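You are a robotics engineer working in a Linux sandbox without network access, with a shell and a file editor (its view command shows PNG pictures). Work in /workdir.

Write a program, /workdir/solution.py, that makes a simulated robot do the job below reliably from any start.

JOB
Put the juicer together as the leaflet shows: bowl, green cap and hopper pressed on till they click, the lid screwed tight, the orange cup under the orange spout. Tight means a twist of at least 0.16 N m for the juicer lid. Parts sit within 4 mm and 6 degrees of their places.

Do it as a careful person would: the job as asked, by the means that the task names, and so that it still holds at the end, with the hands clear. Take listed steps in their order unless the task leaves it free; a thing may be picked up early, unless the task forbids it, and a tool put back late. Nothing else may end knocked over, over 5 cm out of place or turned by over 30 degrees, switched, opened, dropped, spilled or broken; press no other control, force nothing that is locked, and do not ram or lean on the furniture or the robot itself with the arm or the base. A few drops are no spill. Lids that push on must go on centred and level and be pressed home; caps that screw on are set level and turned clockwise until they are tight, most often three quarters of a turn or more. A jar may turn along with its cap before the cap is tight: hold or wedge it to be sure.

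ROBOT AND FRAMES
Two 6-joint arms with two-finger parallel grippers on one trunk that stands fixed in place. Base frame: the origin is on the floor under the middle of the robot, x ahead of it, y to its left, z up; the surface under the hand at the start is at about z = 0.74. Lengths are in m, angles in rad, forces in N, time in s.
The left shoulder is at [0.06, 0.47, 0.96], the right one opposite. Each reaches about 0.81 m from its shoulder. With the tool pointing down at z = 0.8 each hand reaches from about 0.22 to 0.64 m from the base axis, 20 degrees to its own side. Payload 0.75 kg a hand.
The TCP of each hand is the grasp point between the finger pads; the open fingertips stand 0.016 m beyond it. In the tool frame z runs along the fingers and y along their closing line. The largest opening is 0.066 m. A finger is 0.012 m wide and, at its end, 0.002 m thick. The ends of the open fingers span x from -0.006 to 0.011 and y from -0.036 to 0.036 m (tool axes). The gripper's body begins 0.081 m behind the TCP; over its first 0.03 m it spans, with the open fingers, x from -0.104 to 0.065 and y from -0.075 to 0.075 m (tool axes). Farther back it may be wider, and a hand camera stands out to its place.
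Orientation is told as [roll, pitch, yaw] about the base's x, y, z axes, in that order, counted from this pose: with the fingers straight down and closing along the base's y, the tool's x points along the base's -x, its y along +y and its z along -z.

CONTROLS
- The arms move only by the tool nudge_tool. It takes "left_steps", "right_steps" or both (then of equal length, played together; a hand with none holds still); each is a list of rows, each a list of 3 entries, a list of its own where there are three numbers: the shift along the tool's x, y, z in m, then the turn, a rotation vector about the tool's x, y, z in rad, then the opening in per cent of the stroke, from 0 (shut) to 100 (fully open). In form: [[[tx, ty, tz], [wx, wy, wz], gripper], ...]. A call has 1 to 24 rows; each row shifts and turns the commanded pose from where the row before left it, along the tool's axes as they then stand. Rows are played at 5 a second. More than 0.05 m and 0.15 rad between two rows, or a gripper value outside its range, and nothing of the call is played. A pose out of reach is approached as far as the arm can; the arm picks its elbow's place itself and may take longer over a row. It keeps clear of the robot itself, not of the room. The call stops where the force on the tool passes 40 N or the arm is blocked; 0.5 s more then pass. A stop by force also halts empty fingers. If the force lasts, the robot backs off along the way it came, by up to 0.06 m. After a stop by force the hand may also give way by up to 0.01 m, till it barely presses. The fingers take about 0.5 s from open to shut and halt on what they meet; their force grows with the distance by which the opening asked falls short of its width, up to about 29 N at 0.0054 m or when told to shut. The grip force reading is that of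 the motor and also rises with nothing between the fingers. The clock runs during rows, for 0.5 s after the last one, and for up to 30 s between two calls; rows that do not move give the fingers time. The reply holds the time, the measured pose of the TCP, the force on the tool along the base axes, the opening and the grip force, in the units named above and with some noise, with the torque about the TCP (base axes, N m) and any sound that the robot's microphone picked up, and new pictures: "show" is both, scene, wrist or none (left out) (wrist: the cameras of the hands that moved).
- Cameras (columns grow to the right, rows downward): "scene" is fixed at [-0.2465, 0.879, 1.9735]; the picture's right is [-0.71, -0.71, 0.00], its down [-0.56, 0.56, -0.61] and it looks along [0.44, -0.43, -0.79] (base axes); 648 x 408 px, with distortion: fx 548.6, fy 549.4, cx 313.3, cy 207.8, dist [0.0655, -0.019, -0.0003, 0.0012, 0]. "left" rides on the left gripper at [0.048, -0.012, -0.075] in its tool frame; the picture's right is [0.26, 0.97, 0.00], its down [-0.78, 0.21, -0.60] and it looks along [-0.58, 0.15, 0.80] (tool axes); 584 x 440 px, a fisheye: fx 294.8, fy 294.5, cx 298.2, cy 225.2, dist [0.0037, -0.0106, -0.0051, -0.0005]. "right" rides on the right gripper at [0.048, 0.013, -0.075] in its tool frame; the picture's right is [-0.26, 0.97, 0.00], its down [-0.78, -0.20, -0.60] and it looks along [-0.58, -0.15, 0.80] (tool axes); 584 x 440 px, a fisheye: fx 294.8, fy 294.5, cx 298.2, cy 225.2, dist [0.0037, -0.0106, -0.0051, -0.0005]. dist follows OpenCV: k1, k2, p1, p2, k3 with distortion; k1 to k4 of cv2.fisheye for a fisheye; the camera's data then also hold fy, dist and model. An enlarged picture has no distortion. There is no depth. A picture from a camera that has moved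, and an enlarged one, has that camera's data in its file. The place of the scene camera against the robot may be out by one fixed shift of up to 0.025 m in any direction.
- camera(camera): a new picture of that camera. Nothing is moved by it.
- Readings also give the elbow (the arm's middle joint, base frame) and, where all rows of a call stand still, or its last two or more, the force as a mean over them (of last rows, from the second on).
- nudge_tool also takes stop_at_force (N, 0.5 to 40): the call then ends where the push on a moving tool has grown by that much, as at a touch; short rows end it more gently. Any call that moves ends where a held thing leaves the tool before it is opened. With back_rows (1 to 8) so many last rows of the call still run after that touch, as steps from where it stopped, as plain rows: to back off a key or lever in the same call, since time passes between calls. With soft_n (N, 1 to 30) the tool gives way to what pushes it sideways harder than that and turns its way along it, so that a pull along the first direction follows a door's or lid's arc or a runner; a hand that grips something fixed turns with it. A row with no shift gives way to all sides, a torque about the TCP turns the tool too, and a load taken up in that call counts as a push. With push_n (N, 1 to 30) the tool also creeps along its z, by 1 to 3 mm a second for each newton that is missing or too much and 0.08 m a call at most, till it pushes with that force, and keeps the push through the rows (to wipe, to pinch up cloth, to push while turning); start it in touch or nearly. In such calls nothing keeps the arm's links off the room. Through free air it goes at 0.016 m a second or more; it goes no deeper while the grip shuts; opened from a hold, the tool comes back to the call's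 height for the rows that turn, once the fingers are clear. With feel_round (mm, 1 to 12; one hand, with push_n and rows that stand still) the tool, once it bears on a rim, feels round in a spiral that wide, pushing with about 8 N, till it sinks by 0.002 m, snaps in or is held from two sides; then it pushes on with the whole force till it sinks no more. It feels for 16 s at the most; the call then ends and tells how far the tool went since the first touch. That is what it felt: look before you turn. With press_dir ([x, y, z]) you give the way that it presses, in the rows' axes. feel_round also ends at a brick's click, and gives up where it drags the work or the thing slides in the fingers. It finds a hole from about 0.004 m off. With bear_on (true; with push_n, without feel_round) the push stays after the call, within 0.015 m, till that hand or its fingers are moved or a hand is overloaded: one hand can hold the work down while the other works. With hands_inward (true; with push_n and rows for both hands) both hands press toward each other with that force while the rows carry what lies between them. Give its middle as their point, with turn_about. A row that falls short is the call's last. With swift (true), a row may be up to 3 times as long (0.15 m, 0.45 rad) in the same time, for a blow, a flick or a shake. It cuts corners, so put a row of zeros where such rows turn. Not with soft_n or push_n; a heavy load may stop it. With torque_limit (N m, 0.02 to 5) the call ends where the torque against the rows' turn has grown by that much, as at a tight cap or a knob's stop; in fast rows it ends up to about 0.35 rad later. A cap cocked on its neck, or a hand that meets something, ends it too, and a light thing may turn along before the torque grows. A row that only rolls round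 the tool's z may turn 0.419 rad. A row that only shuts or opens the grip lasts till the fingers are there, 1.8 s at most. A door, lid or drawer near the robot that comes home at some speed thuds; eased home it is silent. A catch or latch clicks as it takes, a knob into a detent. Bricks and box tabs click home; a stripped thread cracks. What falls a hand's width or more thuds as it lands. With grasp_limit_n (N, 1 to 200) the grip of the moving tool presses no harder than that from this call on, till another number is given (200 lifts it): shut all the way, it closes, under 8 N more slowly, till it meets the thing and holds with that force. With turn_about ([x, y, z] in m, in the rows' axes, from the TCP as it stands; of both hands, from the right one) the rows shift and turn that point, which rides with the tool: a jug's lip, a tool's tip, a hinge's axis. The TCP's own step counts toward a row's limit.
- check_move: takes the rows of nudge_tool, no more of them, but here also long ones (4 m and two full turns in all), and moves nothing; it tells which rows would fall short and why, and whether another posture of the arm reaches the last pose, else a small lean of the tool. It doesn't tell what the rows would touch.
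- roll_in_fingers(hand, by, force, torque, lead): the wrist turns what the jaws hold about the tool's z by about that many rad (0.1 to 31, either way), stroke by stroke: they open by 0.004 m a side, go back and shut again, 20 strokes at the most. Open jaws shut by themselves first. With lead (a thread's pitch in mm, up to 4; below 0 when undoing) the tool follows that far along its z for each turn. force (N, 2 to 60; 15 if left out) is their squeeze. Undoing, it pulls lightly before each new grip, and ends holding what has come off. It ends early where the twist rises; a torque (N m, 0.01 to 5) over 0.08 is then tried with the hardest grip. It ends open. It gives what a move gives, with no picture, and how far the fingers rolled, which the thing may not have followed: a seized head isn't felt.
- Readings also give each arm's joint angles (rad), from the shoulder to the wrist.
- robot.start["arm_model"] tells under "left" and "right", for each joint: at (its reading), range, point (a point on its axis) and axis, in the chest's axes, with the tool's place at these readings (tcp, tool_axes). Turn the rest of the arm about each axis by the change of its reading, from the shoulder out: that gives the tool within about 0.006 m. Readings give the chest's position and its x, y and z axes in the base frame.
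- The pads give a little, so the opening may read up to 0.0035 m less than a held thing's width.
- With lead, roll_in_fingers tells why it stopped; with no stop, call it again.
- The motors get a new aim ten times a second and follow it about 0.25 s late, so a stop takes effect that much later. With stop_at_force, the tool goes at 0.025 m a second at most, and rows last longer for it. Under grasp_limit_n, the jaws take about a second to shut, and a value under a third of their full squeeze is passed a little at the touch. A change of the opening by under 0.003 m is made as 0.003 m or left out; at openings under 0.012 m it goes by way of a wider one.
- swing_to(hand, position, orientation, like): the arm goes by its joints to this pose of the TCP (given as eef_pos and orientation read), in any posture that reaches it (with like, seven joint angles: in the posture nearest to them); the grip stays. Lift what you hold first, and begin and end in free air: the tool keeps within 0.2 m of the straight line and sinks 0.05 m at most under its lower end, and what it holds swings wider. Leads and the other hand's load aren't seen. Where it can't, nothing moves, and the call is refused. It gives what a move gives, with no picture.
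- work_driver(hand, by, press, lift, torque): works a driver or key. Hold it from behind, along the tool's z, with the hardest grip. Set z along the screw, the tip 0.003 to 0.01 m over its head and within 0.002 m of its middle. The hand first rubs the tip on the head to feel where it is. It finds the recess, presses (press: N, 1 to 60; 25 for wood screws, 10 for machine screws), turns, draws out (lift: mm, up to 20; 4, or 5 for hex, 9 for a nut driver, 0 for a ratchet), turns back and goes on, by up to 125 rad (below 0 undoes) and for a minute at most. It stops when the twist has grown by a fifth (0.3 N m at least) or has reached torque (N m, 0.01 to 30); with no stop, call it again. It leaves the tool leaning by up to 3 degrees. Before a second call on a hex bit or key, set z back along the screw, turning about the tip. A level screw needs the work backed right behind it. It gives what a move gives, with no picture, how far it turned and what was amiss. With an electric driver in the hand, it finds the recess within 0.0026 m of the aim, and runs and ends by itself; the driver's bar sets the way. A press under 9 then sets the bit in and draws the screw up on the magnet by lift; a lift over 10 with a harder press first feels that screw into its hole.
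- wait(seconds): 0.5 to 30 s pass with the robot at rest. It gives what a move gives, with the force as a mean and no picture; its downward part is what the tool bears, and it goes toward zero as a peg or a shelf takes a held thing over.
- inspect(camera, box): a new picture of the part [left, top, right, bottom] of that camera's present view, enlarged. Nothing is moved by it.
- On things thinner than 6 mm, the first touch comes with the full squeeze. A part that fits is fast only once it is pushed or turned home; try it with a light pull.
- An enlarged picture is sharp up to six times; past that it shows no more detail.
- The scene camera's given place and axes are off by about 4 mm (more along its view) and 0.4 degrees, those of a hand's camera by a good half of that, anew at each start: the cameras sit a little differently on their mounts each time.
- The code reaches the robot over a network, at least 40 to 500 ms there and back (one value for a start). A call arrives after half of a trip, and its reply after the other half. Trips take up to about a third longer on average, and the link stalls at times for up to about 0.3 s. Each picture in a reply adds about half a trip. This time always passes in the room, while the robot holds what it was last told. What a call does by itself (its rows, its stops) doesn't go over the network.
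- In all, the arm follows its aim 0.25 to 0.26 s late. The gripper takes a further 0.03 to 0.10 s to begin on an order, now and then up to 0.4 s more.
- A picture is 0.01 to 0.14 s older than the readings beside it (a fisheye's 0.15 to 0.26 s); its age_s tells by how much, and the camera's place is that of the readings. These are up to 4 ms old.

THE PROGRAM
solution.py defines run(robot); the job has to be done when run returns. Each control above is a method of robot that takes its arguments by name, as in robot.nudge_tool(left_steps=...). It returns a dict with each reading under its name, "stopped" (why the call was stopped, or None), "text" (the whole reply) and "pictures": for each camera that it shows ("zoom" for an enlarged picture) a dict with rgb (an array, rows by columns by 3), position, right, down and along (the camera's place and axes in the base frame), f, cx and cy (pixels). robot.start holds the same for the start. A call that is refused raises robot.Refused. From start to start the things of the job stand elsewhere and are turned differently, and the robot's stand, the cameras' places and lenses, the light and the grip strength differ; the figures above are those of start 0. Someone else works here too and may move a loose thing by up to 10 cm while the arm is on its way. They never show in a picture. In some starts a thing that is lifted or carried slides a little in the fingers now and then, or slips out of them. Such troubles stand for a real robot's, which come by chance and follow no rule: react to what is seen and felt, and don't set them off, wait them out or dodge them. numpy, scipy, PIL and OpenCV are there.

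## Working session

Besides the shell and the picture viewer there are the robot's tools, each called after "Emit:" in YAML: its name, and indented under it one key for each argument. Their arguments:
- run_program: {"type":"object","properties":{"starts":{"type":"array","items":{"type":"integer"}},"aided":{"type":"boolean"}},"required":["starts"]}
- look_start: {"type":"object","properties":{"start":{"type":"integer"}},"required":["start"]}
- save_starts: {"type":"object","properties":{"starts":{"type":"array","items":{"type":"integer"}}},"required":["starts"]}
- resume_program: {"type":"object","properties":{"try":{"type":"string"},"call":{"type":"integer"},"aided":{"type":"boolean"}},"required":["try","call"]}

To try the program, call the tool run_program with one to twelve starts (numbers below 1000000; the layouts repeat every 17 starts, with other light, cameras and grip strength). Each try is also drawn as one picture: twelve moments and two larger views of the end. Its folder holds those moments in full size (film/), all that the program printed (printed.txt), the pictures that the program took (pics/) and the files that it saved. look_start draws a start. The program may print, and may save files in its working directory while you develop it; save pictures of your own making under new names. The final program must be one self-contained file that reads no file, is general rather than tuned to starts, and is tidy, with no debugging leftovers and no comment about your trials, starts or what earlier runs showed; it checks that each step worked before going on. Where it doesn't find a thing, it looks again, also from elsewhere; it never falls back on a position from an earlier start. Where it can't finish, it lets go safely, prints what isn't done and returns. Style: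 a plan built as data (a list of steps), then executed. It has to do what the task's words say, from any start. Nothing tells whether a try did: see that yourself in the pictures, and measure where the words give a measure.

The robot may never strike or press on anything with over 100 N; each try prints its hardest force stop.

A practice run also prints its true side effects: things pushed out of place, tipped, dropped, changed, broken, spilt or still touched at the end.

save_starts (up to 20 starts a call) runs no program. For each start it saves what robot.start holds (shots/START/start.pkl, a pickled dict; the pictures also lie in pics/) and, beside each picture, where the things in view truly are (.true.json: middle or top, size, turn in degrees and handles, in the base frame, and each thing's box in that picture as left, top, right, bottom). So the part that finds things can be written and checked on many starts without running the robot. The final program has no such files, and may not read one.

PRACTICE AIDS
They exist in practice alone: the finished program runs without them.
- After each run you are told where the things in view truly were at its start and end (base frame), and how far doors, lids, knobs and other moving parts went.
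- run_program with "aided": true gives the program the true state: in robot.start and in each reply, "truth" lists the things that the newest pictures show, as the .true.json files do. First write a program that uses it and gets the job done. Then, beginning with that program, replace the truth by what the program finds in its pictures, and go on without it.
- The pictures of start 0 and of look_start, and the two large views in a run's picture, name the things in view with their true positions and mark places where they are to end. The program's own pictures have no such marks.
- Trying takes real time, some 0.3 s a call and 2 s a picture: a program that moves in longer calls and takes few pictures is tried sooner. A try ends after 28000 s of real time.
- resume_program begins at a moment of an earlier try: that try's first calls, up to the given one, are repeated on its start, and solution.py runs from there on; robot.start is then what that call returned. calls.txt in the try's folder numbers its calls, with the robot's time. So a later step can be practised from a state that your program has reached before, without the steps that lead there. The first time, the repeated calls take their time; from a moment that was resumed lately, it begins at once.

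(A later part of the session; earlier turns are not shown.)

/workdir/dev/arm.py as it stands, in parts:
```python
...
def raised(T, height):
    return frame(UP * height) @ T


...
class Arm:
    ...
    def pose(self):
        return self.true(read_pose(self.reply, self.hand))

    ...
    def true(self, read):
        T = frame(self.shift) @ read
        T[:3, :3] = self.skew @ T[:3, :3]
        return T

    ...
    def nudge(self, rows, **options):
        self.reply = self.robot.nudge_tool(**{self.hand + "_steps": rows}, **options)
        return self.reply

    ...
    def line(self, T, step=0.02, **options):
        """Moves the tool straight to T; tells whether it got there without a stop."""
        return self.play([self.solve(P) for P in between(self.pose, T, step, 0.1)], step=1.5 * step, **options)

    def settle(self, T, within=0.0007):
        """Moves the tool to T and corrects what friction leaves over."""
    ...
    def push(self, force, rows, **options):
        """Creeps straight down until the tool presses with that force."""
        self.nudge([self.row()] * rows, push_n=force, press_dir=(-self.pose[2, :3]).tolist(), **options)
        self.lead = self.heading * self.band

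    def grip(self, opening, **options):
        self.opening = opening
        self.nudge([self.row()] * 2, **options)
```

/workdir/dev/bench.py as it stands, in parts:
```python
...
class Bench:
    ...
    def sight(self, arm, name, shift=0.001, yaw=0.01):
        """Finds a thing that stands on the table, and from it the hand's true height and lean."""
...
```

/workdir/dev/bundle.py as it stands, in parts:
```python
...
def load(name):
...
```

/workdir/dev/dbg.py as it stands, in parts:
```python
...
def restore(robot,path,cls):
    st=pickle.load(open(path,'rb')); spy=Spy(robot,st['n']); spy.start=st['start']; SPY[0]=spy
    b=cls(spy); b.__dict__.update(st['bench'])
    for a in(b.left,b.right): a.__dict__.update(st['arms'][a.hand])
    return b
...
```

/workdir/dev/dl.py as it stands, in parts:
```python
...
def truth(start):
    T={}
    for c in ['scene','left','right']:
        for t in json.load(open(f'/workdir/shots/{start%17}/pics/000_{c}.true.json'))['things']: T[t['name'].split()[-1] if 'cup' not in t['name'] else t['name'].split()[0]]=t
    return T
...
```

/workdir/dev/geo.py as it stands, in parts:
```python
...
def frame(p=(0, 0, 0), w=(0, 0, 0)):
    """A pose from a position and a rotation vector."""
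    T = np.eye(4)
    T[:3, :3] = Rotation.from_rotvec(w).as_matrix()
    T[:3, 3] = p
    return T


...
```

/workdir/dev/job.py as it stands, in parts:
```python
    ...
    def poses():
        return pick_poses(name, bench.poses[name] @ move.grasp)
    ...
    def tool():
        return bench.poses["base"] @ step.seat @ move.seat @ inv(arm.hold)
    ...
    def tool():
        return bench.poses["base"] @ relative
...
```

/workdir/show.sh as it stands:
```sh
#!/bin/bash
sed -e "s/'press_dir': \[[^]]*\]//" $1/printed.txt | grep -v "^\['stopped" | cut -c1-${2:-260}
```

View /workdir/start0/pics/000_scene.png

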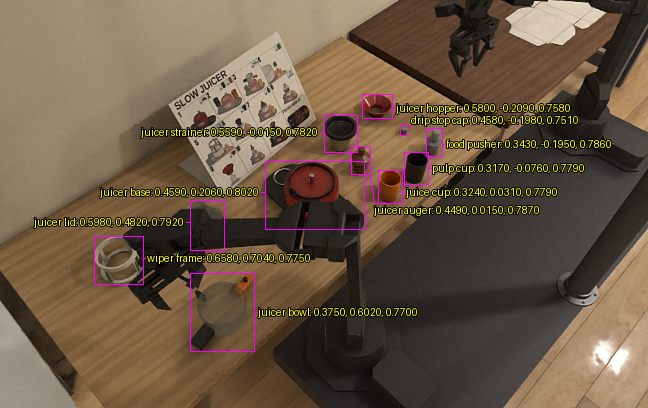

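```bash
cd /workdir; ls runs/012_start3 runs/016_start3 | head -60; ./show.sh runs/016_start3 200 | tail -30; cat dev/dl.py; python3 -c "
import json;d=json.load(open('shots/3/pics/000_scene.true.json'));print(json.dumps(d)[:2500])"
```

```text
runs/012_start3:
calls.txt
film
film.png
o
pics
printed.txt
solution.py
state_auger.pkl
state_auger_offered.pkl
state_cap.pkl
state_cap_offered.pkl
state_lid.pkl
state_lid_down.pkl
state_lid_offered.pkl
state_strainer.pkl
state_strainer_offered.pkl
state_wiper.pkl
state_wiper_offered.pkl

runs/016_start3:
calls.txt
film
film.png
pics
printed.txt
solution.py
now [0.6 1.1 1.4] F [2.7, -0.5, 0.4] | lid [0.886, 0.991] bowl [0.835, 0.895] base [0.74, 0.865]
pull [0.6 1.2 1.4] F [4.0, -2.2, 0.2] | lid [0.886, 0.991] bowl [0.835, 0.895] base [0.74, 0.865]
pull [0.5 1.3 1.5] F [4.5, -2.2, -6.4] | lid [0.886, 0.991] bowl [0.835, 0.895] base [0.74, 0.865]
pull [0.4 1.3 1.5] F [3.6, -2.0, -11.3] | lid [0.886, 0.991] bowl [0.835, 0.895] base [0.74, 0.865]
pull [-0.4  1.4  1.8] F [4.6, -3.4, -15.0] | lid [0.886, 0.992] bowl [0.835, 0.896] base [0.74, 0.865]
pull [-1.2  1.6  2.6] F [3.1, -0.8, -16.8] | lid [0.887, 0.993] bowl [0.835, 0.897] base [0.74, 0.867]
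pull [-1.7  2.   3.2] F [2.4, -2.0, -16.9] | lid [0.887, 0.993] bowl [0.835, 0.898] base [0.74, 0.868]
pull [-2.9  2.5  3.9] F [0.3, -0.5, -20.7] | lid [0.887, 0.994] bowl [0.835, 0.899] base [0.739, 0.869]
pull [-3.4  2.8  4. ] F [-1.6, 0.9, -22.7] | lid [0.887, 0.995] bowl [0.835, 0.899] base [0.739, 0.87]
   [249 t=327.4] nudge_tool {} heard: pop
pull [-3.8  3.1  6.6] F [-1.6, 0.3, -9.1] | lid [0.89, 0.997] bowl [0.838, 0.902] base [0.74, 0.865]
push [-1.   1.8  2.7] F [0.6, 0.6, 9.1] | lid [0.887, 0.992] bowl [0.836, 0.896] base [0.74, 0.865]
push [-0.8  1.8  2.5] F [1.1, 0.4, 12.8] | lid [0.887, 0.992] bowl [0.836, 0.896] base [0.74, 0.865]
push [-0.7  2.2  1. ] F [-3.6, 4.6, 21.9] | lid [0.886, 0.991] bowl [0.835, 0.895] base [0.74, 0.865]
push [-0.5  2.3  0.7] F [-4.7, 6.4, 27.5] | lid [0.886, 0.991] bowl [0.835, 0.895] base [0.74, 0.865]
import numpy as np, cv2, pickle, json, os
from scipy.spatial.transform import Rotation as Rot
R0=np.diag([-1.,1,-1])
def pose(r,h):
    return np.array(r[h+'_eef_pos']), Rot.from_euler('xyz',r[h+'_orientation']).as_matrix()@R0
def Rz(a): return Rot.from_rotvec([0,0,a]).as_matrix()
def Ry(a): return Rot.from_rotvec([0,a,0]).as_matrix()
def Rx(a): return Rot.from_rotvec([a,0,0]).as_matrix()
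def camproj(p,P):
    M=np.array([p['right'],p['down'],p['along']]); c=(np.atleast_2d(P)-p['position'])@M.T
    x,y=c[:,0]/c[:,2],c[:,1]/c[:,2]; m=p.get('model'); d=p.get('dist')
    if m=='fisheye':
        r=np.hypot(c[:,0],c[:,1]); t=np.arctan2(r,c[:,2]); td=t*(1+d[0]*t**2+d[1]*t**4+d[2]*t**6+d[3]*t**8)
        x,y=c[:,0]/r*td,c[:,1]/r*td
    elif m=='radial':
        r2=x*x+y*y; k=1+d[0]*r2+d[1]*r2**2+d[4]*r2**3
        x,y=x*k+2*d[2]*x*y+d[3]*(r2+2*x*x),y*k+d[2]*(r2+2*y*y)+2*d[3]*x*y
    return np.c_[p['f']*x+p['cx'],p.get('fy',p['f'])*y+p['cy']]
class Arm:
    def __init__(s,robot,h):
        s.robot=robot; s.h=h; s.p,s.R=pose(robot.start,h); s.g=100; s.r=robot.start
    def go(s,p,R=None,g=None,step=0.03,hold=1,**kw):
        p=np.array(p,float); R=s.R if R is None else R; g=s.g if g is None else g
        w=Rot.from_matrix(s.R.T@R).as_rotvec()
        n=max(1,int(np.ceil(max(np.linalg.norm(p-s.p)/step,np.linalg.norm(w)/0.12))))
        rows=[]; Rc=s.R
        for k in range(n):
            rows.append([(Rc.T@(p-s.p)/n).tolist(),(w/n).tolist(),g]); Rc=Rc@Rot.from_rotvec(w/n).as_matrix()
        rows+=[[[0,0,0],[0,0,0],g]]*hold
        for k in range(0,len(rows),24):
            s.r=s.robot.nudge_tool(**{s.h+'_steps':rows[k:k+24]},**kw)
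            if s.r['stopped']: print('STOP',s.r['stopped'])
        s.p,s.R,s.g=p,R,g
        return s.r
def save(name,obj): pickle.dump(obj,open(name+'.pkl','wb'))
def corners(t,m=0.0):
    s=np.array(t['size'])/2+m
    return np.array(t['centre'])+np.array([[a,b,c] for a in(-1,1) for b in(-1,1) for c in(-1,1)])*s@Rz(np.radians(t['yaw'])).T
def zoom(robot,cam,pic,P,name=None,extra=None):
    uv=camproj(pic,P); H,W=pic['rgb'].shape[:2]
    lo=np.clip(uv.min(0),0,[W-10,H-10]); hi=np.clip(uv.max(0),lo+9,[W,H])
    r=robot.inspect(camera=cam,box=[int(lo[0]),int(lo[1]),int(hi[0]),int(hi[1])])
    z=r['pictures']['zoom']
    if name:
        cv2.imwrite(name+'.png',z['rgb'][...,::-1]); save(name,dict(pic=z,extra=extra))
    return z
def truth(start):
    T={}
    for c in ['scene','left','right']:
        for t in json.load(open(f'/workdir/shots/{start%17}/pics/000_{c}.true.json'))['things']: T[t['name'].split()[-1] if 'cup' not in t['name'] else t['name'].split()[0]]=t
    return T
def whichstart(robot):
    for s in range(17):
        T=truth(s)
        for t in robot.start['truth']:
            if t['name']=='juicer base' and np.allclose(t['centre'],T['base']['centre'],atol=0.003): return s
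{"time_s": 0.0, "things": [{"name": "juicer base", "centre": [0.346, 0.349, 0.802], "size": [0.316, 0.152, 0.125], "yaw": -4.0, "tilt": 0, "foot_top_z": [0.74, 0.865], "box": [256, 147, 391, 239]}, {"name": "juice cup", "centre": [0.363, -0.088, 0.779], "size": [0.06, 0.06, 0.078], "yaw": 126.0, "tilt": 0, "foot_top_z": [0.74, 0.818], "box": [361, 68, 384, 103]}, {"name": "pulp cup", "centre": [0.238, -0.048, 0.779], "size": [0.06, 0.06, 0.078], "yaw": 116.0, "tilt": 0, "foot_top_z": [0.74, 0.818], "box": [399, 84, 425, 120]}, {"name": "wiper frame", "centre": [0.433, 0.764, 0.775], "size": [0.107, 0.107, 0.07], "yaw": 45.0, "tilt": 0, "foot_top_z": [0.74, 0.81], "box": [163, 292, 227, 362]}, {"name": "juicer strainer", "centre": [0.409, 0.091, 0.782], "size": [0.098, 0.098, 0.085], "yaw": 107.0, "tilt": 0, "foot_top_z": [0.74, 0.825], "box": [317, 92, 354, 135]}, {"name": "juicer auger", "centre": [0.282, 0.175, 0.787], "size": [0.059, 0.058, 0.094], "yaw": -178.0, "tilt": 0, "foot_top_z": [0.74, 0.834], "box": [360, 129, 383, 165]}, {"name": "food pusher", "centre": [0.383, 0.203, 0.786], "size": [0.048, 0.048, 0.092], "yaw": 29.0, "tilt": 0, "foot_top_z": [0.74, 0.832], "box": [320, 126, 339, 149]}, {"name": "juicer bowl", "centre": [0.255, 0.634, 0.77], "size": [0.222, 0.14, 0.06], "yaw": 94.0, "tilt": 0, "foot_top_z": [0.74, 0.8], "box": [276, 253, 349, 357]}, {"name": "drip stop cap", "centre": [0.452, 0.201, 0.751], "size": [0.022, 0.022, 0.022], "yaw": -76.0, "tilt": 0, "foot_top_z": [0.74, 0.762], "box": [300, 141, 308, 153]}, {"name": "juicer lid", "centre": [0.496, 0.551, 0.792], "size": [0.125, 0.125, 0.105], "yaw": 107.0, "tilt": 0, "foot_top_z": [0.74, 0.845], "box": [194, 203, 253, 266]}, {"name": "juicer hopper", "centre": [0.567, -0.096, 0.758], "size":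 [0.094, 0.094, 0.036], "yaw": -133.0, "tilt": 0, "foot_top_z": [0.74, 0.776], "box": [291, 62, 318, 86]}]}
```

```bash
cd /workdir; ./show.sh runs/012_start3 200 | tail -70; tail -5 runs/012_start3/calls.txt | cut -c1-200
```

```text
   [126] fit base 0.68 n=1679 d=[-0.1 -0.   0. ] [0.1 0.1 0.2]
   truth {'name': 'drip stop cap', 'centre': [0.426, 0.29, 0.874], 'size': [0.022, 0.022, 0.022], 'yaw': -37.0, 'tilt': 0, 'foot_top_z': [0.863, 0.885]}
== wiper call 126 t=169.6
1.0749020435828913 left None
   [128] fit wiper 0.76 n=583 d=[ 7.9 -8.5  0.9] [-2.7 -2.8  0.1]
   [131] fit wiper 0.79 n=775 d=[ 0.3  0.5 -0. ] [-0.  0.  0.]
   at grasp [0.1 0.3 1.9]
   width 0.0046 33.3
   [138] fit wiper 0.73 n=779 d=[-5.1  1.1  0.8] [-0.7  0.  -4.9]
   width 0.0046
   [140] fit base 0.65 n=1844 d=[-18.2  -4.    2.2] [-0.8  3.7 -0.4]
   [141] fit wiper 0.78 n=787 d=[ 0.2 -0.1  0. ] [-0.1 -0.   0.2]
   [144] fit wiper 0.77 n=787 d=[ 0. -0.  0.] [-0.  0.  0.]
   [145] fit base 0.72 n=1351 d=[ 0.1 -0.   0.7] [0.  0.1 0.1]
   offered [-0.1 -0.5 58.9] [-0.1  0.  -0.1] F [ 0.8 -1.6  2.6] w 0.0046
== wiper_offered call 149 t=199.2
   down [-0.3 -1.6  2.3] [-0.3 -0.1 -0.3] F [1.7 2.1 2.5] w 0.0046
   [153] fit base 0.53 n=2169 d=[-0.4 -0.1  0.4] [ 0.6 -0.1  0.1]
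   truth {'name': 'wiper frame', 'centre': [0.334, 0.297, 0.875], 'size': [0.107, 0.107, 0.07], 'yaw': -22.0, 'tilt': 0, 'foot_top_z': [0.84, 0.91]}
== strainer call 153 t=207.5
0.6421330446603468 left None
   [155] fit strainer 0.70 n=393 d=[ 5.9 -2.7  2. ] [ 0.5 -0.5 -0. ]
   [157] fit strainer 0.72 n=454 d=[-0.7 -0.2  0.1] [0.2 0.2 0. ]
   at grasp [-1.9  0.8 -0.1]
   width 0.0084 33.6
   [165] fit strainer 0.73 n=417 d=[ 9.5  0.3 -2.1] [-2.5 -1.3 -8.6]
   width 0.0081
   [167] fit base 0.64 n=956 d=[ 3.2 -1.6 -1. ] [-0.7 -0.5 -0.5]
   [168] fit strainer 0.75 n=435 d=[ 0.2 -0.1 -0.1] [-0.1 -0.1 -0.1]
   [172] fit strainer 0.74 n=434 d=[ 0.1 -0.  -0.1] [-0.  -0.1  0. ]
   [173] fit base 0.65 n=899 d=[ 0.8  0.1 -0.6] [ 0.1 -0.   0.6]
   offered [-0.9  0.1 28.9] [-0.2  0.1 -0.1] F [ 0.4 -0.2  2.4] w 0.0081
== strainer_offered call 175 t=233.6
   down [ 0.2 -1.7  0.8] [ 0.2 -0.6  0. ] F [ 0.1 -2.   1.4] w 0.0084
   [179] fit base 0.49 n=1710 d=[0.6 0.6 1.4] [0.6 0.  0.1]
   truth {'name': 'juicer strainer', 'centre': [0.335, 0.297, 0.883], 'size': [0.098, 0.098, 0.085], 'yaw': 123.0, 'tilt': 0, 'foot_top_z': [0.84, 0.925]}
== auger call 179 t=240.5
0.05906462966958521 left None
   [181] fit auger 0.70 n=256 d=[ 3.8 -8.5  2.1] [-1.2 -0.1 -0. ]
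   [185] fit auger 0.66 n=447 d=[-0.7 -0.   0.1] [-0.1  0.2  0. ]
   at grasp [0.6 0.7 0. ]
   width 0.0192 33.1
   [191] fit auger 0.62 n=507 d=[-2.  -1.1 -0.1] [0.8 1.  0. ]
   width 0.0192
   [193] fit base 0.50 n=1451 d=[-2.9 -3.6 -3.3] [-0.8  0.2 -0.5]
   [194] fit auger 0.65 n=516 d=[ 0.5  0.3 -0.3] [ 0.2 -0.4 -0. ]
   [197] fit auger 0.68 n=517 d=[0.1 0.1 0.5] [-0.1  0.1  0. ]
   [198] fit base 0.52 n=1393 d=[1.3 0.1 1.1] [-0.  -0.3  0.7]
   offered [-0.4  0.  24.7] [ 0.   0.4 -0.4] F [ 0.8 -0.5  1.7] w 0.0192
== auger_offered call 202 t=268.5
   down [-0.  -0.3  0.7] [-0.2  0.  -0.4] F [-0.1  4.5 17.1] w 0.0192
   [206] fit base 0.49 n=1645 d=[-0.9  1.1 -1.3] [0.1 0.3 0.1]
   truth {'name': 'juicer auger', 'centre': [0.335, 0.298, 0.891], 'size': [0.059, 0.058, 0.094], 'yaw': 132.0, 'tilt': 0, 'foot_top_z': [0.844, 0.938]}
== lid call 206 t=275.0
0.0007653987227620813 left None
   [208] fit lid 0.70 n=1180 d=[-5.6 -7.8 -0.8] [-1.7  2.  -0. ]
   [210] fit lid 0.69 n=1547 d=[ 0.2 -0.4  0.3] [-0.   0.1 -0. ]
   at grasp [1.  0.1 3.1]
   width 0.044 32.8
   [218] fit lid 0.66 n=1198 d=[ 1.4 -0.6  0.6] [-0.2 -0.1 -0.1]
   width 0.044
   [220] fit base 0.40 n=1767 d=[-13.6   3.5   2.3] [ 0.5  2.5 -1.4]
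   [221] fit lid 0.64 n=1180 d=[-0.   0.1 -0. ] [ 0.  0. -0.]
   [224] fit lid 0.61 n=1182 d=[ 0.   0.1 -0.2] [ 0.1 -0.   0.1]
   [225] fit base 0.37 n=1726 d=[1.5 0.3 1.3] [ 0.2 -0.3  0.7]
   offered [-0.2 -0.9 15.3] [ 0.1  0.6 -0.6] F [-0.4  0.9  1. ] w 0.044
== lid_offered call 230 t=305.3
   down [-0.2 -0.9  4.7] [-0.1  0.5 -0.6] F [1.8 0.8 4.5] w 0.044
== lid_down call 231 t=308.1
   truth {'name': 'juicer lid', 'centre': [0.334, 0.298, 0.942], 'size': [0.125, 0.125, 0.105], 'yaw': 71.0, 'tilt': 1, 'foot_top_z': [0.887, 0.997]}
228 303.2 s nudge_tool
229 304.2 s nudge_tool
230 305.3 s nudge_tool
231 308.1 s nudge_tool
232 308.2 s camera
```

```bash
cd /workdir; tail -3 runs/016_start3/calls.txt; cat > solution.py <<'EOF'
import sys; sys.path.insert(0,'/workdir/dev')
from job import *
import dbg
from dbg import state
def run(robot):
    b=dbg.restore(robot,'/workdir/runs/012_start3/state_lid_down.pkl',Bench); arm=b.left; tool=b.tool; spy=b.robot
    def tr(tag):
        spy.camera(camera='left'); t=spy.truth['lid']; r=arm.reply
        print(tag,(arm.pose[:3,3]-tool[:3,3])*1000,'F',r['left_wrist_force'],'| lid',t['foot_top_z'],'bowl',spy.truth['bowl']['foot_top_z'],'base',spy.truth['base']['foot_top_z'])
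    arm.reply=robot.start; tr('now')
    def pull(n):
        for k in range(n):
            arm.nudge([arm.row(frame((0,0,-0.002))),arm.row()]); tr('pull')
            if spy.truth['bowl']['foot_top_z'][0]>0.8375: break
    pull(12)
    arm.push(5,8); tr('down')
    arm.grip(0.066); arm.load=None; tr('open')
    P=arm.pose
    arm.line(raised(P,0.045))
    arm.grip(0.0415)
    for f in (8,15,22,28,30):
        arm.push(f,10 if f==8 else 5); tr('press')
    arm.line(raised(P,0.045)); arm.grip(0.066); arm.settle(P); arm.grip(0,grasp_limit_n=8); arm.grip(0,grasp_limit_n=200); tr('regrip')
    pull(10)
EOF
```

```text
263 334.8 s camera
264 337.1 s nudge_tool
265 337.2 s camera
```

Emit:
resume_program:
  try: "016_start3"
  call: 264
  aided: true

```text
start 3: the program crashed; ended at 371 s after 42 calls; force stops 1, the hardest at 57 N; side effects: none; picture: runs/017_start3/film.png
truly, at the start (base frame, m): juicer base middle [0.346, 0.349, 0.802], turned -4.0 degrees; juice cup middle [0.363, -0.088, 0.779], turned 126.0 degrees; pulp cup middle [0.238, -0.048, 0.779], turned 116.0 degrees; wiper frame middle [0.433, 0.764, 0.775], turned 45.0 degrees; juicer strainer middle [0.409, 0.091, 0.782], turned 107.0 degrees; juicer auger middle [0.282, 0.175, 0.787], turned -178.0 degrees; food pusher middle [0.383, 0.203, 0.786], turned 29.0 degrees; juicer bowl middle [0.255, 0.634, 0.77], turned 94.0 degrees; drip stop cap middle [0.452, 0.201, 0.751], turned -76.0 degrees; juicer lid middle [0.496, 0.551, 0.792], turned 107.0 degrees; juicer hopper middle [0.567, -0.096, 0.758], turned -133.0 degrees
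truly, at the end (base frame, m): juicer base middle [0.333, 0.3, 0.802], turned -5.0 degrees; juice cup middle [0.45, 0.291, 0.791], turned 61.0 degrees; pulp cup middle [0.216, 0.31, 0.791], turned 100.0 degrees; wiper frame middle [0.334, 0.301, 0.876], turned -22.0 degrees; juicer strainer middle [0.333, 0.3, 0.884], turned 121.0 degrees; juicer auger middle [0.333, 0.299, 0.892], turned 131.0 degrees; food pusher middle [0.382, 0.199, 0.786], turned 29.0 degrees; juicer bowl middle [0.337, 0.312, 0.866], turned -5.0 degrees; drip stop cap middle [0.425, 0.292, 0.876], turned -37.0 degrees; juicer lid middle [0.333, 0.301, 0.94], turned -98.0 degrees; juicer hopper middle [0.567, -0.096, 0.758], turned -133.0 degrees; juicer leaflet middle [0.721, 0.245, 0.873], turned -88.0 degrees
] F [-4.8, 4.3, 7.9] | lid [0.886, 0.991] bowl [0.835, 0.895] base [0.74, 0.865]
pull [-0.4  2.   1. ] F [-4.5, 3.8, 6.1] | lid [0.886, 0.991] bowl [0.835, 0.895] base [0.74, 0.865]
pull [-0.5  2.1  1. ] F [-1.6, 2.4, 2.2] | lid [0.886, 0.991] bowl [0.835, 0.895] base [0.74, 0.865]
pull [-1.6  2.4  1.1] F [-2.0, 1.2, -2.7] | lid [0.886, 0.991] bowl [0.835, 0.895] base [0.74, 0.865]
pull [-2.2  2.3  1.2] F [-3.6, 2.3, -5.3] | lid [0.886, 0.991] bowl [0.835, 0.895] base [0.74, 0.865]
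pull [-2.7  2.6  1. ] F [-3.0, 2.7, -8.5] | lid [0.886, 0.991] bowl [0.835, 0.895] base [0.74, 0.865]
pull [-2.3  2.6  3.1] F [-2.7, 2.3, -8.5] | lid [0.888, 0.993] bowl [0.836, 0.897] base [0.74, 0.865]
pull [-2.3  2.4  4.2] F [-3.0, 2.5, -7.3] | lid [0.889, 0.994] bowl [0.838, 0.899] base [0.74, 0.865]
down [-0.8  1.7  2.3] F [0.0, 2.0, 5.6] | lid [0.887, 0.993] bowl [0.836, 0.896] base [0.74, 0.865]
open [-1.3  1.3  2.6] F [-2.7, 1.5, -1.4] | lid [0.887, 0.992] bowl [0.836, 0.896] base [0.74, 0.865]
press [-1.1 -1.1 34.1] F [2.7, -0.4, 12.8] | lid [0.887, 0.992] bowl [0.836, 0.896] base [0.74, 0.865]
press [-0.7 -1.6 33.1] F [0.4, -0.3, 17.7] | lid [0.886, 0.991] bowl [0.835, 0.895] base [0.74, 0.865]
press [-0.7 -1.5 32.9] F [-0.9, 1.5, 26.6] | lid [0.886, 0.991] bowl [0.835, 0.895] base [0.74, 0.865]
press [-0.6 -1.5 32.7] F [-2.6, 2.3, 31.2] | lid [0.886, 0.991] bowl [0.835, 0.895] base [0.74, 0.865]
press [-0.5 -1.6 32.6] F [-1.7, 1.9, 34.4] | lid [0.886, 0.991] bowl [0.835, 0.895] base [0.74, 0.865]
   [273 t=371.0] nudge_tool {} stopped in row 3 (left hand): the force on the tool passed its limit at 57 N (the readings are from after the stop); the commanded pose is now the measured one
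Traceback (most recent call last):
  File "solution.py", line 23, in run
    arm.line(raised(P,0.045)); arm.grip(0.066); arm.settle(P); arm.grip(0,grasp_limit_n=8); arm.grip(0,grasp_limit_n=200); tr('regrip')
                                                ~~~~~~~~~~^^^
  File "/workdir/dev/arm.py", line 162, in settle
    raise Trouble("the arm was stopped: " + self.reply["stopped"])
arm.Trouble: the arm was stopped: stopped in row 3 (left hand): the force on the tool passed its limit at 57 N (the readings are from after the stop); the commanded pose is now the measured one
```

View /workdir/runs/017_start3/film.png

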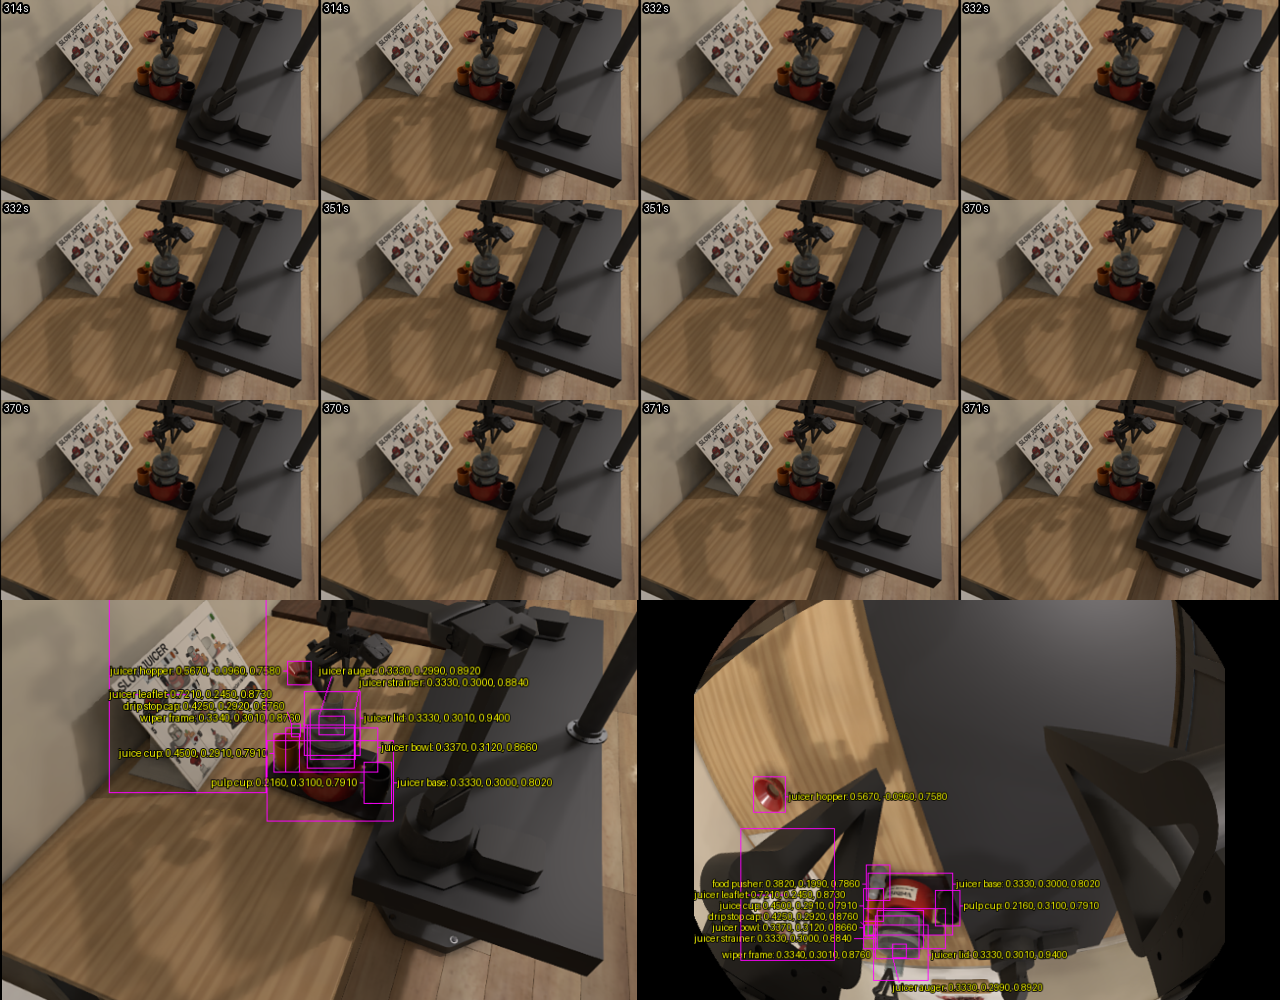

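```bash
cd /workdir; cat > solution.py <<'EOF'
import sys; sys.path.insert(0,'/workdir/dev')
from job import *
import dbg
from dbg import state
def run(robot):
    b=dbg.restore(robot,'/workdir/runs/012_start3/state_lid_down.pkl',Bench); arm=b.left; tool=b.tool; spy=b.robot
    def tr(tag):
        spy.camera(camera='left'); t=spy.truth['lid']; r=arm.reply
        print(tag,(arm.pose[:3,3]-tool[:3,3])*1000,'F',r['left_wrist_force'],'| lid',t['foot_top_z'],'bowl',spy.truth['bowl']['foot_top_z'],'base',spy.truth['base']['foot_top_z'])
    arm.reply=robot.start; arm.opening=0.0415; arm.load=None; tr('now')
    def pull(n,lim=0.8375):
        for k in range(n):
            arm.nudge([arm.row(frame((0,0,-0.002))),arm.row()]); tr('pull')
            if spy.truth['bowl']['foot_top_z'][0]>lim or arm.reply['left_wrist_force'][2]<-14: break
    P=raised(arm.pose,-0.031)
    arm.line(raised(P,0.065)); arm.grip(0.066); b.sight(arm,'base')
    P[:2,3]=b.poses['base'][:2,3]
    arm.settle(raised(P,0.04)); arm.settle(P); arm.grip(0,grasp_limit_n=8); arm.grip(0,grasp_limit_n=200); tr('regrip')
    pull(14,0.845)
    for f in (6,12,20,28):
        arm.push(f,8); tr('push')
    pull(14)
EOF
```

```text
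(no output)
```

Emit:
resume_program:
  try: "017_start3"
  call: 302
  aided: true

```text
start 3: the program ran to its end; ended at 419 s after 67 calls; force stops 0; side effects: jc lid is still touched; picture: runs/018_start3/film.png
truly, at the start (base frame, m): juicer base middle [0.346, 0.349, 0.802], turned -4.0 degrees; juice cup middle [0.363, -0.088, 0.779], turned 126.0 degrees; pulp cup middle [0.238, -0.048, 0.779], turned 116.0 degrees; wiper frame middle [0.433, 0.764, 0.775], turned 45.0 degrees; juicer strainer middle [0.409, 0.091, 0.782], turned 107.0 degrees; juicer auger middle [0.282, 0.175, 0.787], turned -178.0 degrees; food pusher middle [0.383, 0.203, 0.786], turned 29.0 degrees; juicer bowl middle [0.255, 0.634, 0.77], turned 94.0 degrees; drip stop cap middle [0.452, 0.201, 0.751], turned -76.0 degrees; juicer lid middle [0.496, 0.551, 0.792], turned 107.0 degrees; juicer hopper middle [0.567, -0.096, 0.758], turned -133.0 degrees
truly, at the end (base frame, m): juicer base middle [0.333, 0.3, 0.802], turned -5.0 degrees; juice cup middle [0.45, 0.291, 0.791], turned 61.0 degrees; pulp cup middle [0.216, 0.31, 0.791], turned 100.0 degrees; wiper frame middle [0.33, 0.301, 0.88], turned -21.0 degrees; juicer strainer middle [0.331, 0.3, 0.887], turned 120.0 degrees; juicer auger middle [0.332, 0.3, 0.896], turned 130.0 degrees; food pusher middle [0.382, 0.199, 0.786], turned 29.0 degrees; juicer bowl middle [0.336, 0.312, 0.87], turned -5.0 degrees; drip stop cap middle [0.423, 0.292, 0.88], turned -36.0 degrees; juicer lid middle [0.331, 0.301, 0.943], turned -98.0 degrees; juicer hopper middle [0.567, -0.096, 0.758], turned -133.0 degrees; juicer leaflet middle [0.721, 0.245, 0.873], turned -88.0 degrees
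0.865]
pull [0.9 1.5 4.2] F [-2.6, 2.5, -7.3] | lid [0.887, 0.993] bowl [0.836, 0.897] base [0.74, 0.865]
pull [0.7 1.6 5.4] F [-4.0, 1.7, -7.7] | lid [0.889, 0.994] bowl [0.838, 0.898] base [0.74, 0.865]
pull [0.1 1.7 6.1] F [-3.7, 2.1, -8.6] | lid [0.889, 0.995] bowl [0.838, 0.899] base [0.74, 0.865]
pull [0.4 1.8 7.2] F [-3.1, 0.9, -8.0] | lid [0.89, 0.996] bowl [0.839, 0.9] base [0.74, 0.865]
pull [-0.1  1.5  9.1] F [-2.4, 1.6, -9.5] | lid [0.892, 0.998] bowl [0.841, 0.902] base [0.74, 0.865]
pull [ 0.4  1.5 10.6] F [-3.0, 0.1, -8.6] | lid [0.893, 1.0] bowl [0.842, 0.904] base [0.74, 0.865]
pull [ 0.5  1.6 11.7] F [-1.9, 0.1, -9.8] | lid [0.894, 1.001] bowl [0.843, 0.905] base [0.74, 0.865]
pull [ 0.6  1.7 13.5] F [-1.9, 0.2, -9.0] | lid [0.896, 1.002] bowl [0.845, 0.907] base [0.74, 0.865]
pull [ 0.4  1.6 14.3] F [-1.9, 0.6, -9.3] | lid [0.897, 1.003] bowl [0.846, 0.907] base [0.74, 0.865]
push [2.7 1.  3.1] F [-0.8, 1.4, 13.9] | lid [0.886, 0.992] bowl [0.835, 0.897] base [0.74, 0.865]
push [2.6 1.  3.2] F [-2.9, 0.9, 9.0] | lid [0.886, 0.993] bowl [0.835, 0.897] base [0.74, 0.865]
push [2.4 1.1 2.4] F [-3.6, 4.9, 16.7] | lid [0.886, 0.992] bowl [0.835, 0.896] base [0.74, 0.865]
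push [2.5 1.3 1.3] F [-5.4, 5.5, 24.5] | lid [0.886, 0.991] bowl [0.835, 0.895] base [0.74, 0.865]
pull [2.5 1.3 1.2] F [-6.2, 6.1, 21.7] | lid [0.886, 0.991] bowl [0.835, 0.895] base [0.74, 0.865]
pull [2.4 1.3 1.3] F [-5.6, 5.4, 11.9] | lid [0.886, 0.991] bowl [0.835, 0.895] base [0.74, 0.865]
pull [2.3 1.3 1.3] F [-4.0, 4.1, 7.8] | lid [0.886, 0.991] bowl [0.835, 0.895] base [0.74, 0.865]
pull [2.2 1.3 1.4] F [-2.8, 1.5, 3.2] | lid [0.886, 0.991] bowl [0.835, 0.895] base [0.74, 0.865]
pull [2.  1.3 1.4] F [-0.6, 1.1, 0.5] | lid [0.886, 0.991] bowl [0.835, 0.895] base [0.74, 0.865]
pull [1.5 1.1 1.7] F [-1.3, 1.5, -2.3] | lid [0.886, 0.991] bowl [0.835, 0.895] base [0.74, 0.865]
pull [0.9 1.6 1.5] F [-1.7, 0.9, -5.9] | lid [0.886, 0.991] bowl [0.835, 0.895] base [0.74, 0.865]
pull [-0.7  2.2  2.1] F [-3.4, 1.6, -7.3] | lid [0.886, 0.992] bowl [0.835, 0.896] base [0.74, 0.865]
pull [-0.1  1.8  3.8] F [-1.3, 1.4, -6.2] | lid [0.888, 0.993] bowl [0.836, 0.898] base [0.74, 0.865]
pull [-0.5  2.   4.2] F [-3.0, 0.9, -7.0] | lid [0.888, 0.994] bowl [0.836, 0.899] base [0.74, 0.865]
pull [-1.3  2.   5.9] F [-3.2, 1.6, -7.8] | lid [0.889, 0.996] bowl [0.837, 0.9] base [0.74, 0.865]
pull [-1.3  2.1  6.6] F [-2.4, 1.1, -8.4] | lid [0.89, 0.997] bowl [0.838, 0.901] base [0.74, 0.865]
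```

```bash
cd /workdir; ./show.sh runs/018_start3 150 | head -40
```

```text
now [-0.2 -1.6 32.7] F [-3.8, 1.9, 33.8] | lid [0.886, 0.991] bowl [0.835, 0.895] base [0.74, 0.865]
   [235] fit base 0.35 n=2146 d=[ 0.5 -1.   2.4] [ 0.3  0.  -0.3]
regrip [1.4 1.2 2.8] F [-1.8, 1.1, 1.8] | lid [0.886, 0.991] bowl [0.835, 0.895] base [0.74, 0.865]
pull [1.4 1.1 2.8] F [-2.9, 2.3, -2.6] | lid [0.886, 0.991] bowl [0.835, 0.895] base [0.74, 0.865]
pull [1.2 1.2 2.9] F [-2.2, 2.3, -5.8] | lid [0.886, 0.991] bowl [0.835, 0.895] base [0.74, 0.865]
pull [0.9 1.5 4.2] F [-2.6, 2.5, -7.3] | lid [0.887, 0.993] bowl [0.836, 0.897] base [0.74, 0.865]
pull [0.7 1.6 5.4] F [-4.0, 1.7, -7.7] | lid [0.889, 0.994] bowl [0.838, 0.898] base [0.74, 0.865]
pull [0.1 1.7 6.1] F [-3.7, 2.1, -8.6] | lid [0.889, 0.995] bowl [0.838, 0.899] base [0.74, 0.865]
pull [0.4 1.8 7.2] F [-3.1, 0.9, -8.0] | lid [0.89, 0.996] bowl [0.839, 0.9] base [0.74, 0.865]
pull [-0.1  1.5  9.1] F [-2.4, 1.6, -9.5] | lid [0.892, 0.998] bowl [0.841, 0.902] base [0.74, 0.865]
pull [ 0.4  1.5 10.6] F [-3.0, 0.1, -8.6] | lid [0.893, 1.0] bowl [0.842, 0.904] base [0.74, 0.865]
pull [ 0.5  1.6 11.7] F [-1.9, 0.1, -9.8] | lid [0.894, 1.001] bowl [0.843, 0.905] base [0.74, 0.865]
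pull [ 0.6  1.7 13.5] F [-1.9, 0.2, -9.0] | lid [0.896, 1.002] bowl [0.845, 0.907] base [0.74, 0.865]
pull [ 0.4  1.6 14.3] F [-1.9, 0.6, -9.3] | lid [0.897, 1.003] bowl [0.846, 0.907] base [0.74, 0.865]
push [2.7 1.  3.1] F [-0.8, 1.4, 13.9] | lid [0.886, 0.992] bowl [0.835, 0.897] base [0.74, 0.865]
push [2.6 1.  3.2] F [-2.9, 0.9, 9.0] | lid [0.886, 0.993] bowl [0.835, 0.897] base [0.74, 0.865]
push [2.4 1.1 2.4] F [-3.6, 4.9, 16.7] | lid [0.886, 0.992] bowl [0.835, 0.896] base [0.74, 0.865]
push [2.5 1.3 1.3] F [-5.4, 5.5, 24.5] | lid [0.886, 0.991] bowl [0.835, 0.895] base [0.74, 0.865]
pull [2.5 1.3 1.2] F [-6.2, 6.1, 21.7] | lid [0.886, 0.991] bowl [0.835, 0.895] base [0.74, 0.865]
pull [2.4 1.3 1.3] F [-5.6, 5.4, 11.9] | lid [0.886, 0.991] bowl [0.835, 0.895] base [0.74, 0.865]
pull [2.3 1.3 1.3] F [-4.0, 4.1, 7.8] | lid [0.886, 0.991] bowl [0.835, 0.895] base [0.74, 0.865]
pull [2.2 1.3 1.4] F [-2.8, 1.5, 3.2] | lid [0.886, 0.991] bowl [0.835, 0.895] base [0.74, 0.865]
pull [2.  1.3 1.4] F [-0.6, 1.1, 0.5] | lid [0.886, 0.991] bowl [0.835, 0.895] base [0.74, 0.865]
pull [1.5 1.1 1.7] F [-1.3, 1.5, -2.3] | lid [0.886, 0.991] bowl [0.835, 0.895] base [0.74, 0.865]
pull [0.9 1.6 1.5] F [-1.7, 0.9, -5.9] | lid [0.886, 0.991] bowl [0.835, 0.895] base [0.74, 0.865]
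pull [-0.7  2.2  2.1] F [-3.4, 1.6, -7.3] | lid [0.886, 0.992] bowl [0.835, 0.896] base [0.74, 0.865]
pull [-0.1  1.8  3.8] F [-1.3, 1.4, -6.2] | lid [0.888, 0.993] bowl [0.836, 0.898] base [0.74, 0.865]
pull [-0.5  2.   4.2] F [-3.0, 0.9, -7.0] | lid [0.888, 0.994] bowl [0.836, 0.899] base [0.74, 0.865]
pull [-1.3  2.   5.9] F [-3.2, 1.6, -7.8] | lid [0.889, 0.996] bowl [0.837, 0.9] base [0.74, 0.865]
pull [-1.3  2.1  6.6] F [-2.4, 1.1, -8.4] | lid [0.89, 0.997] bowl [0.838, 0.901] base [0.74, 0.865]
```

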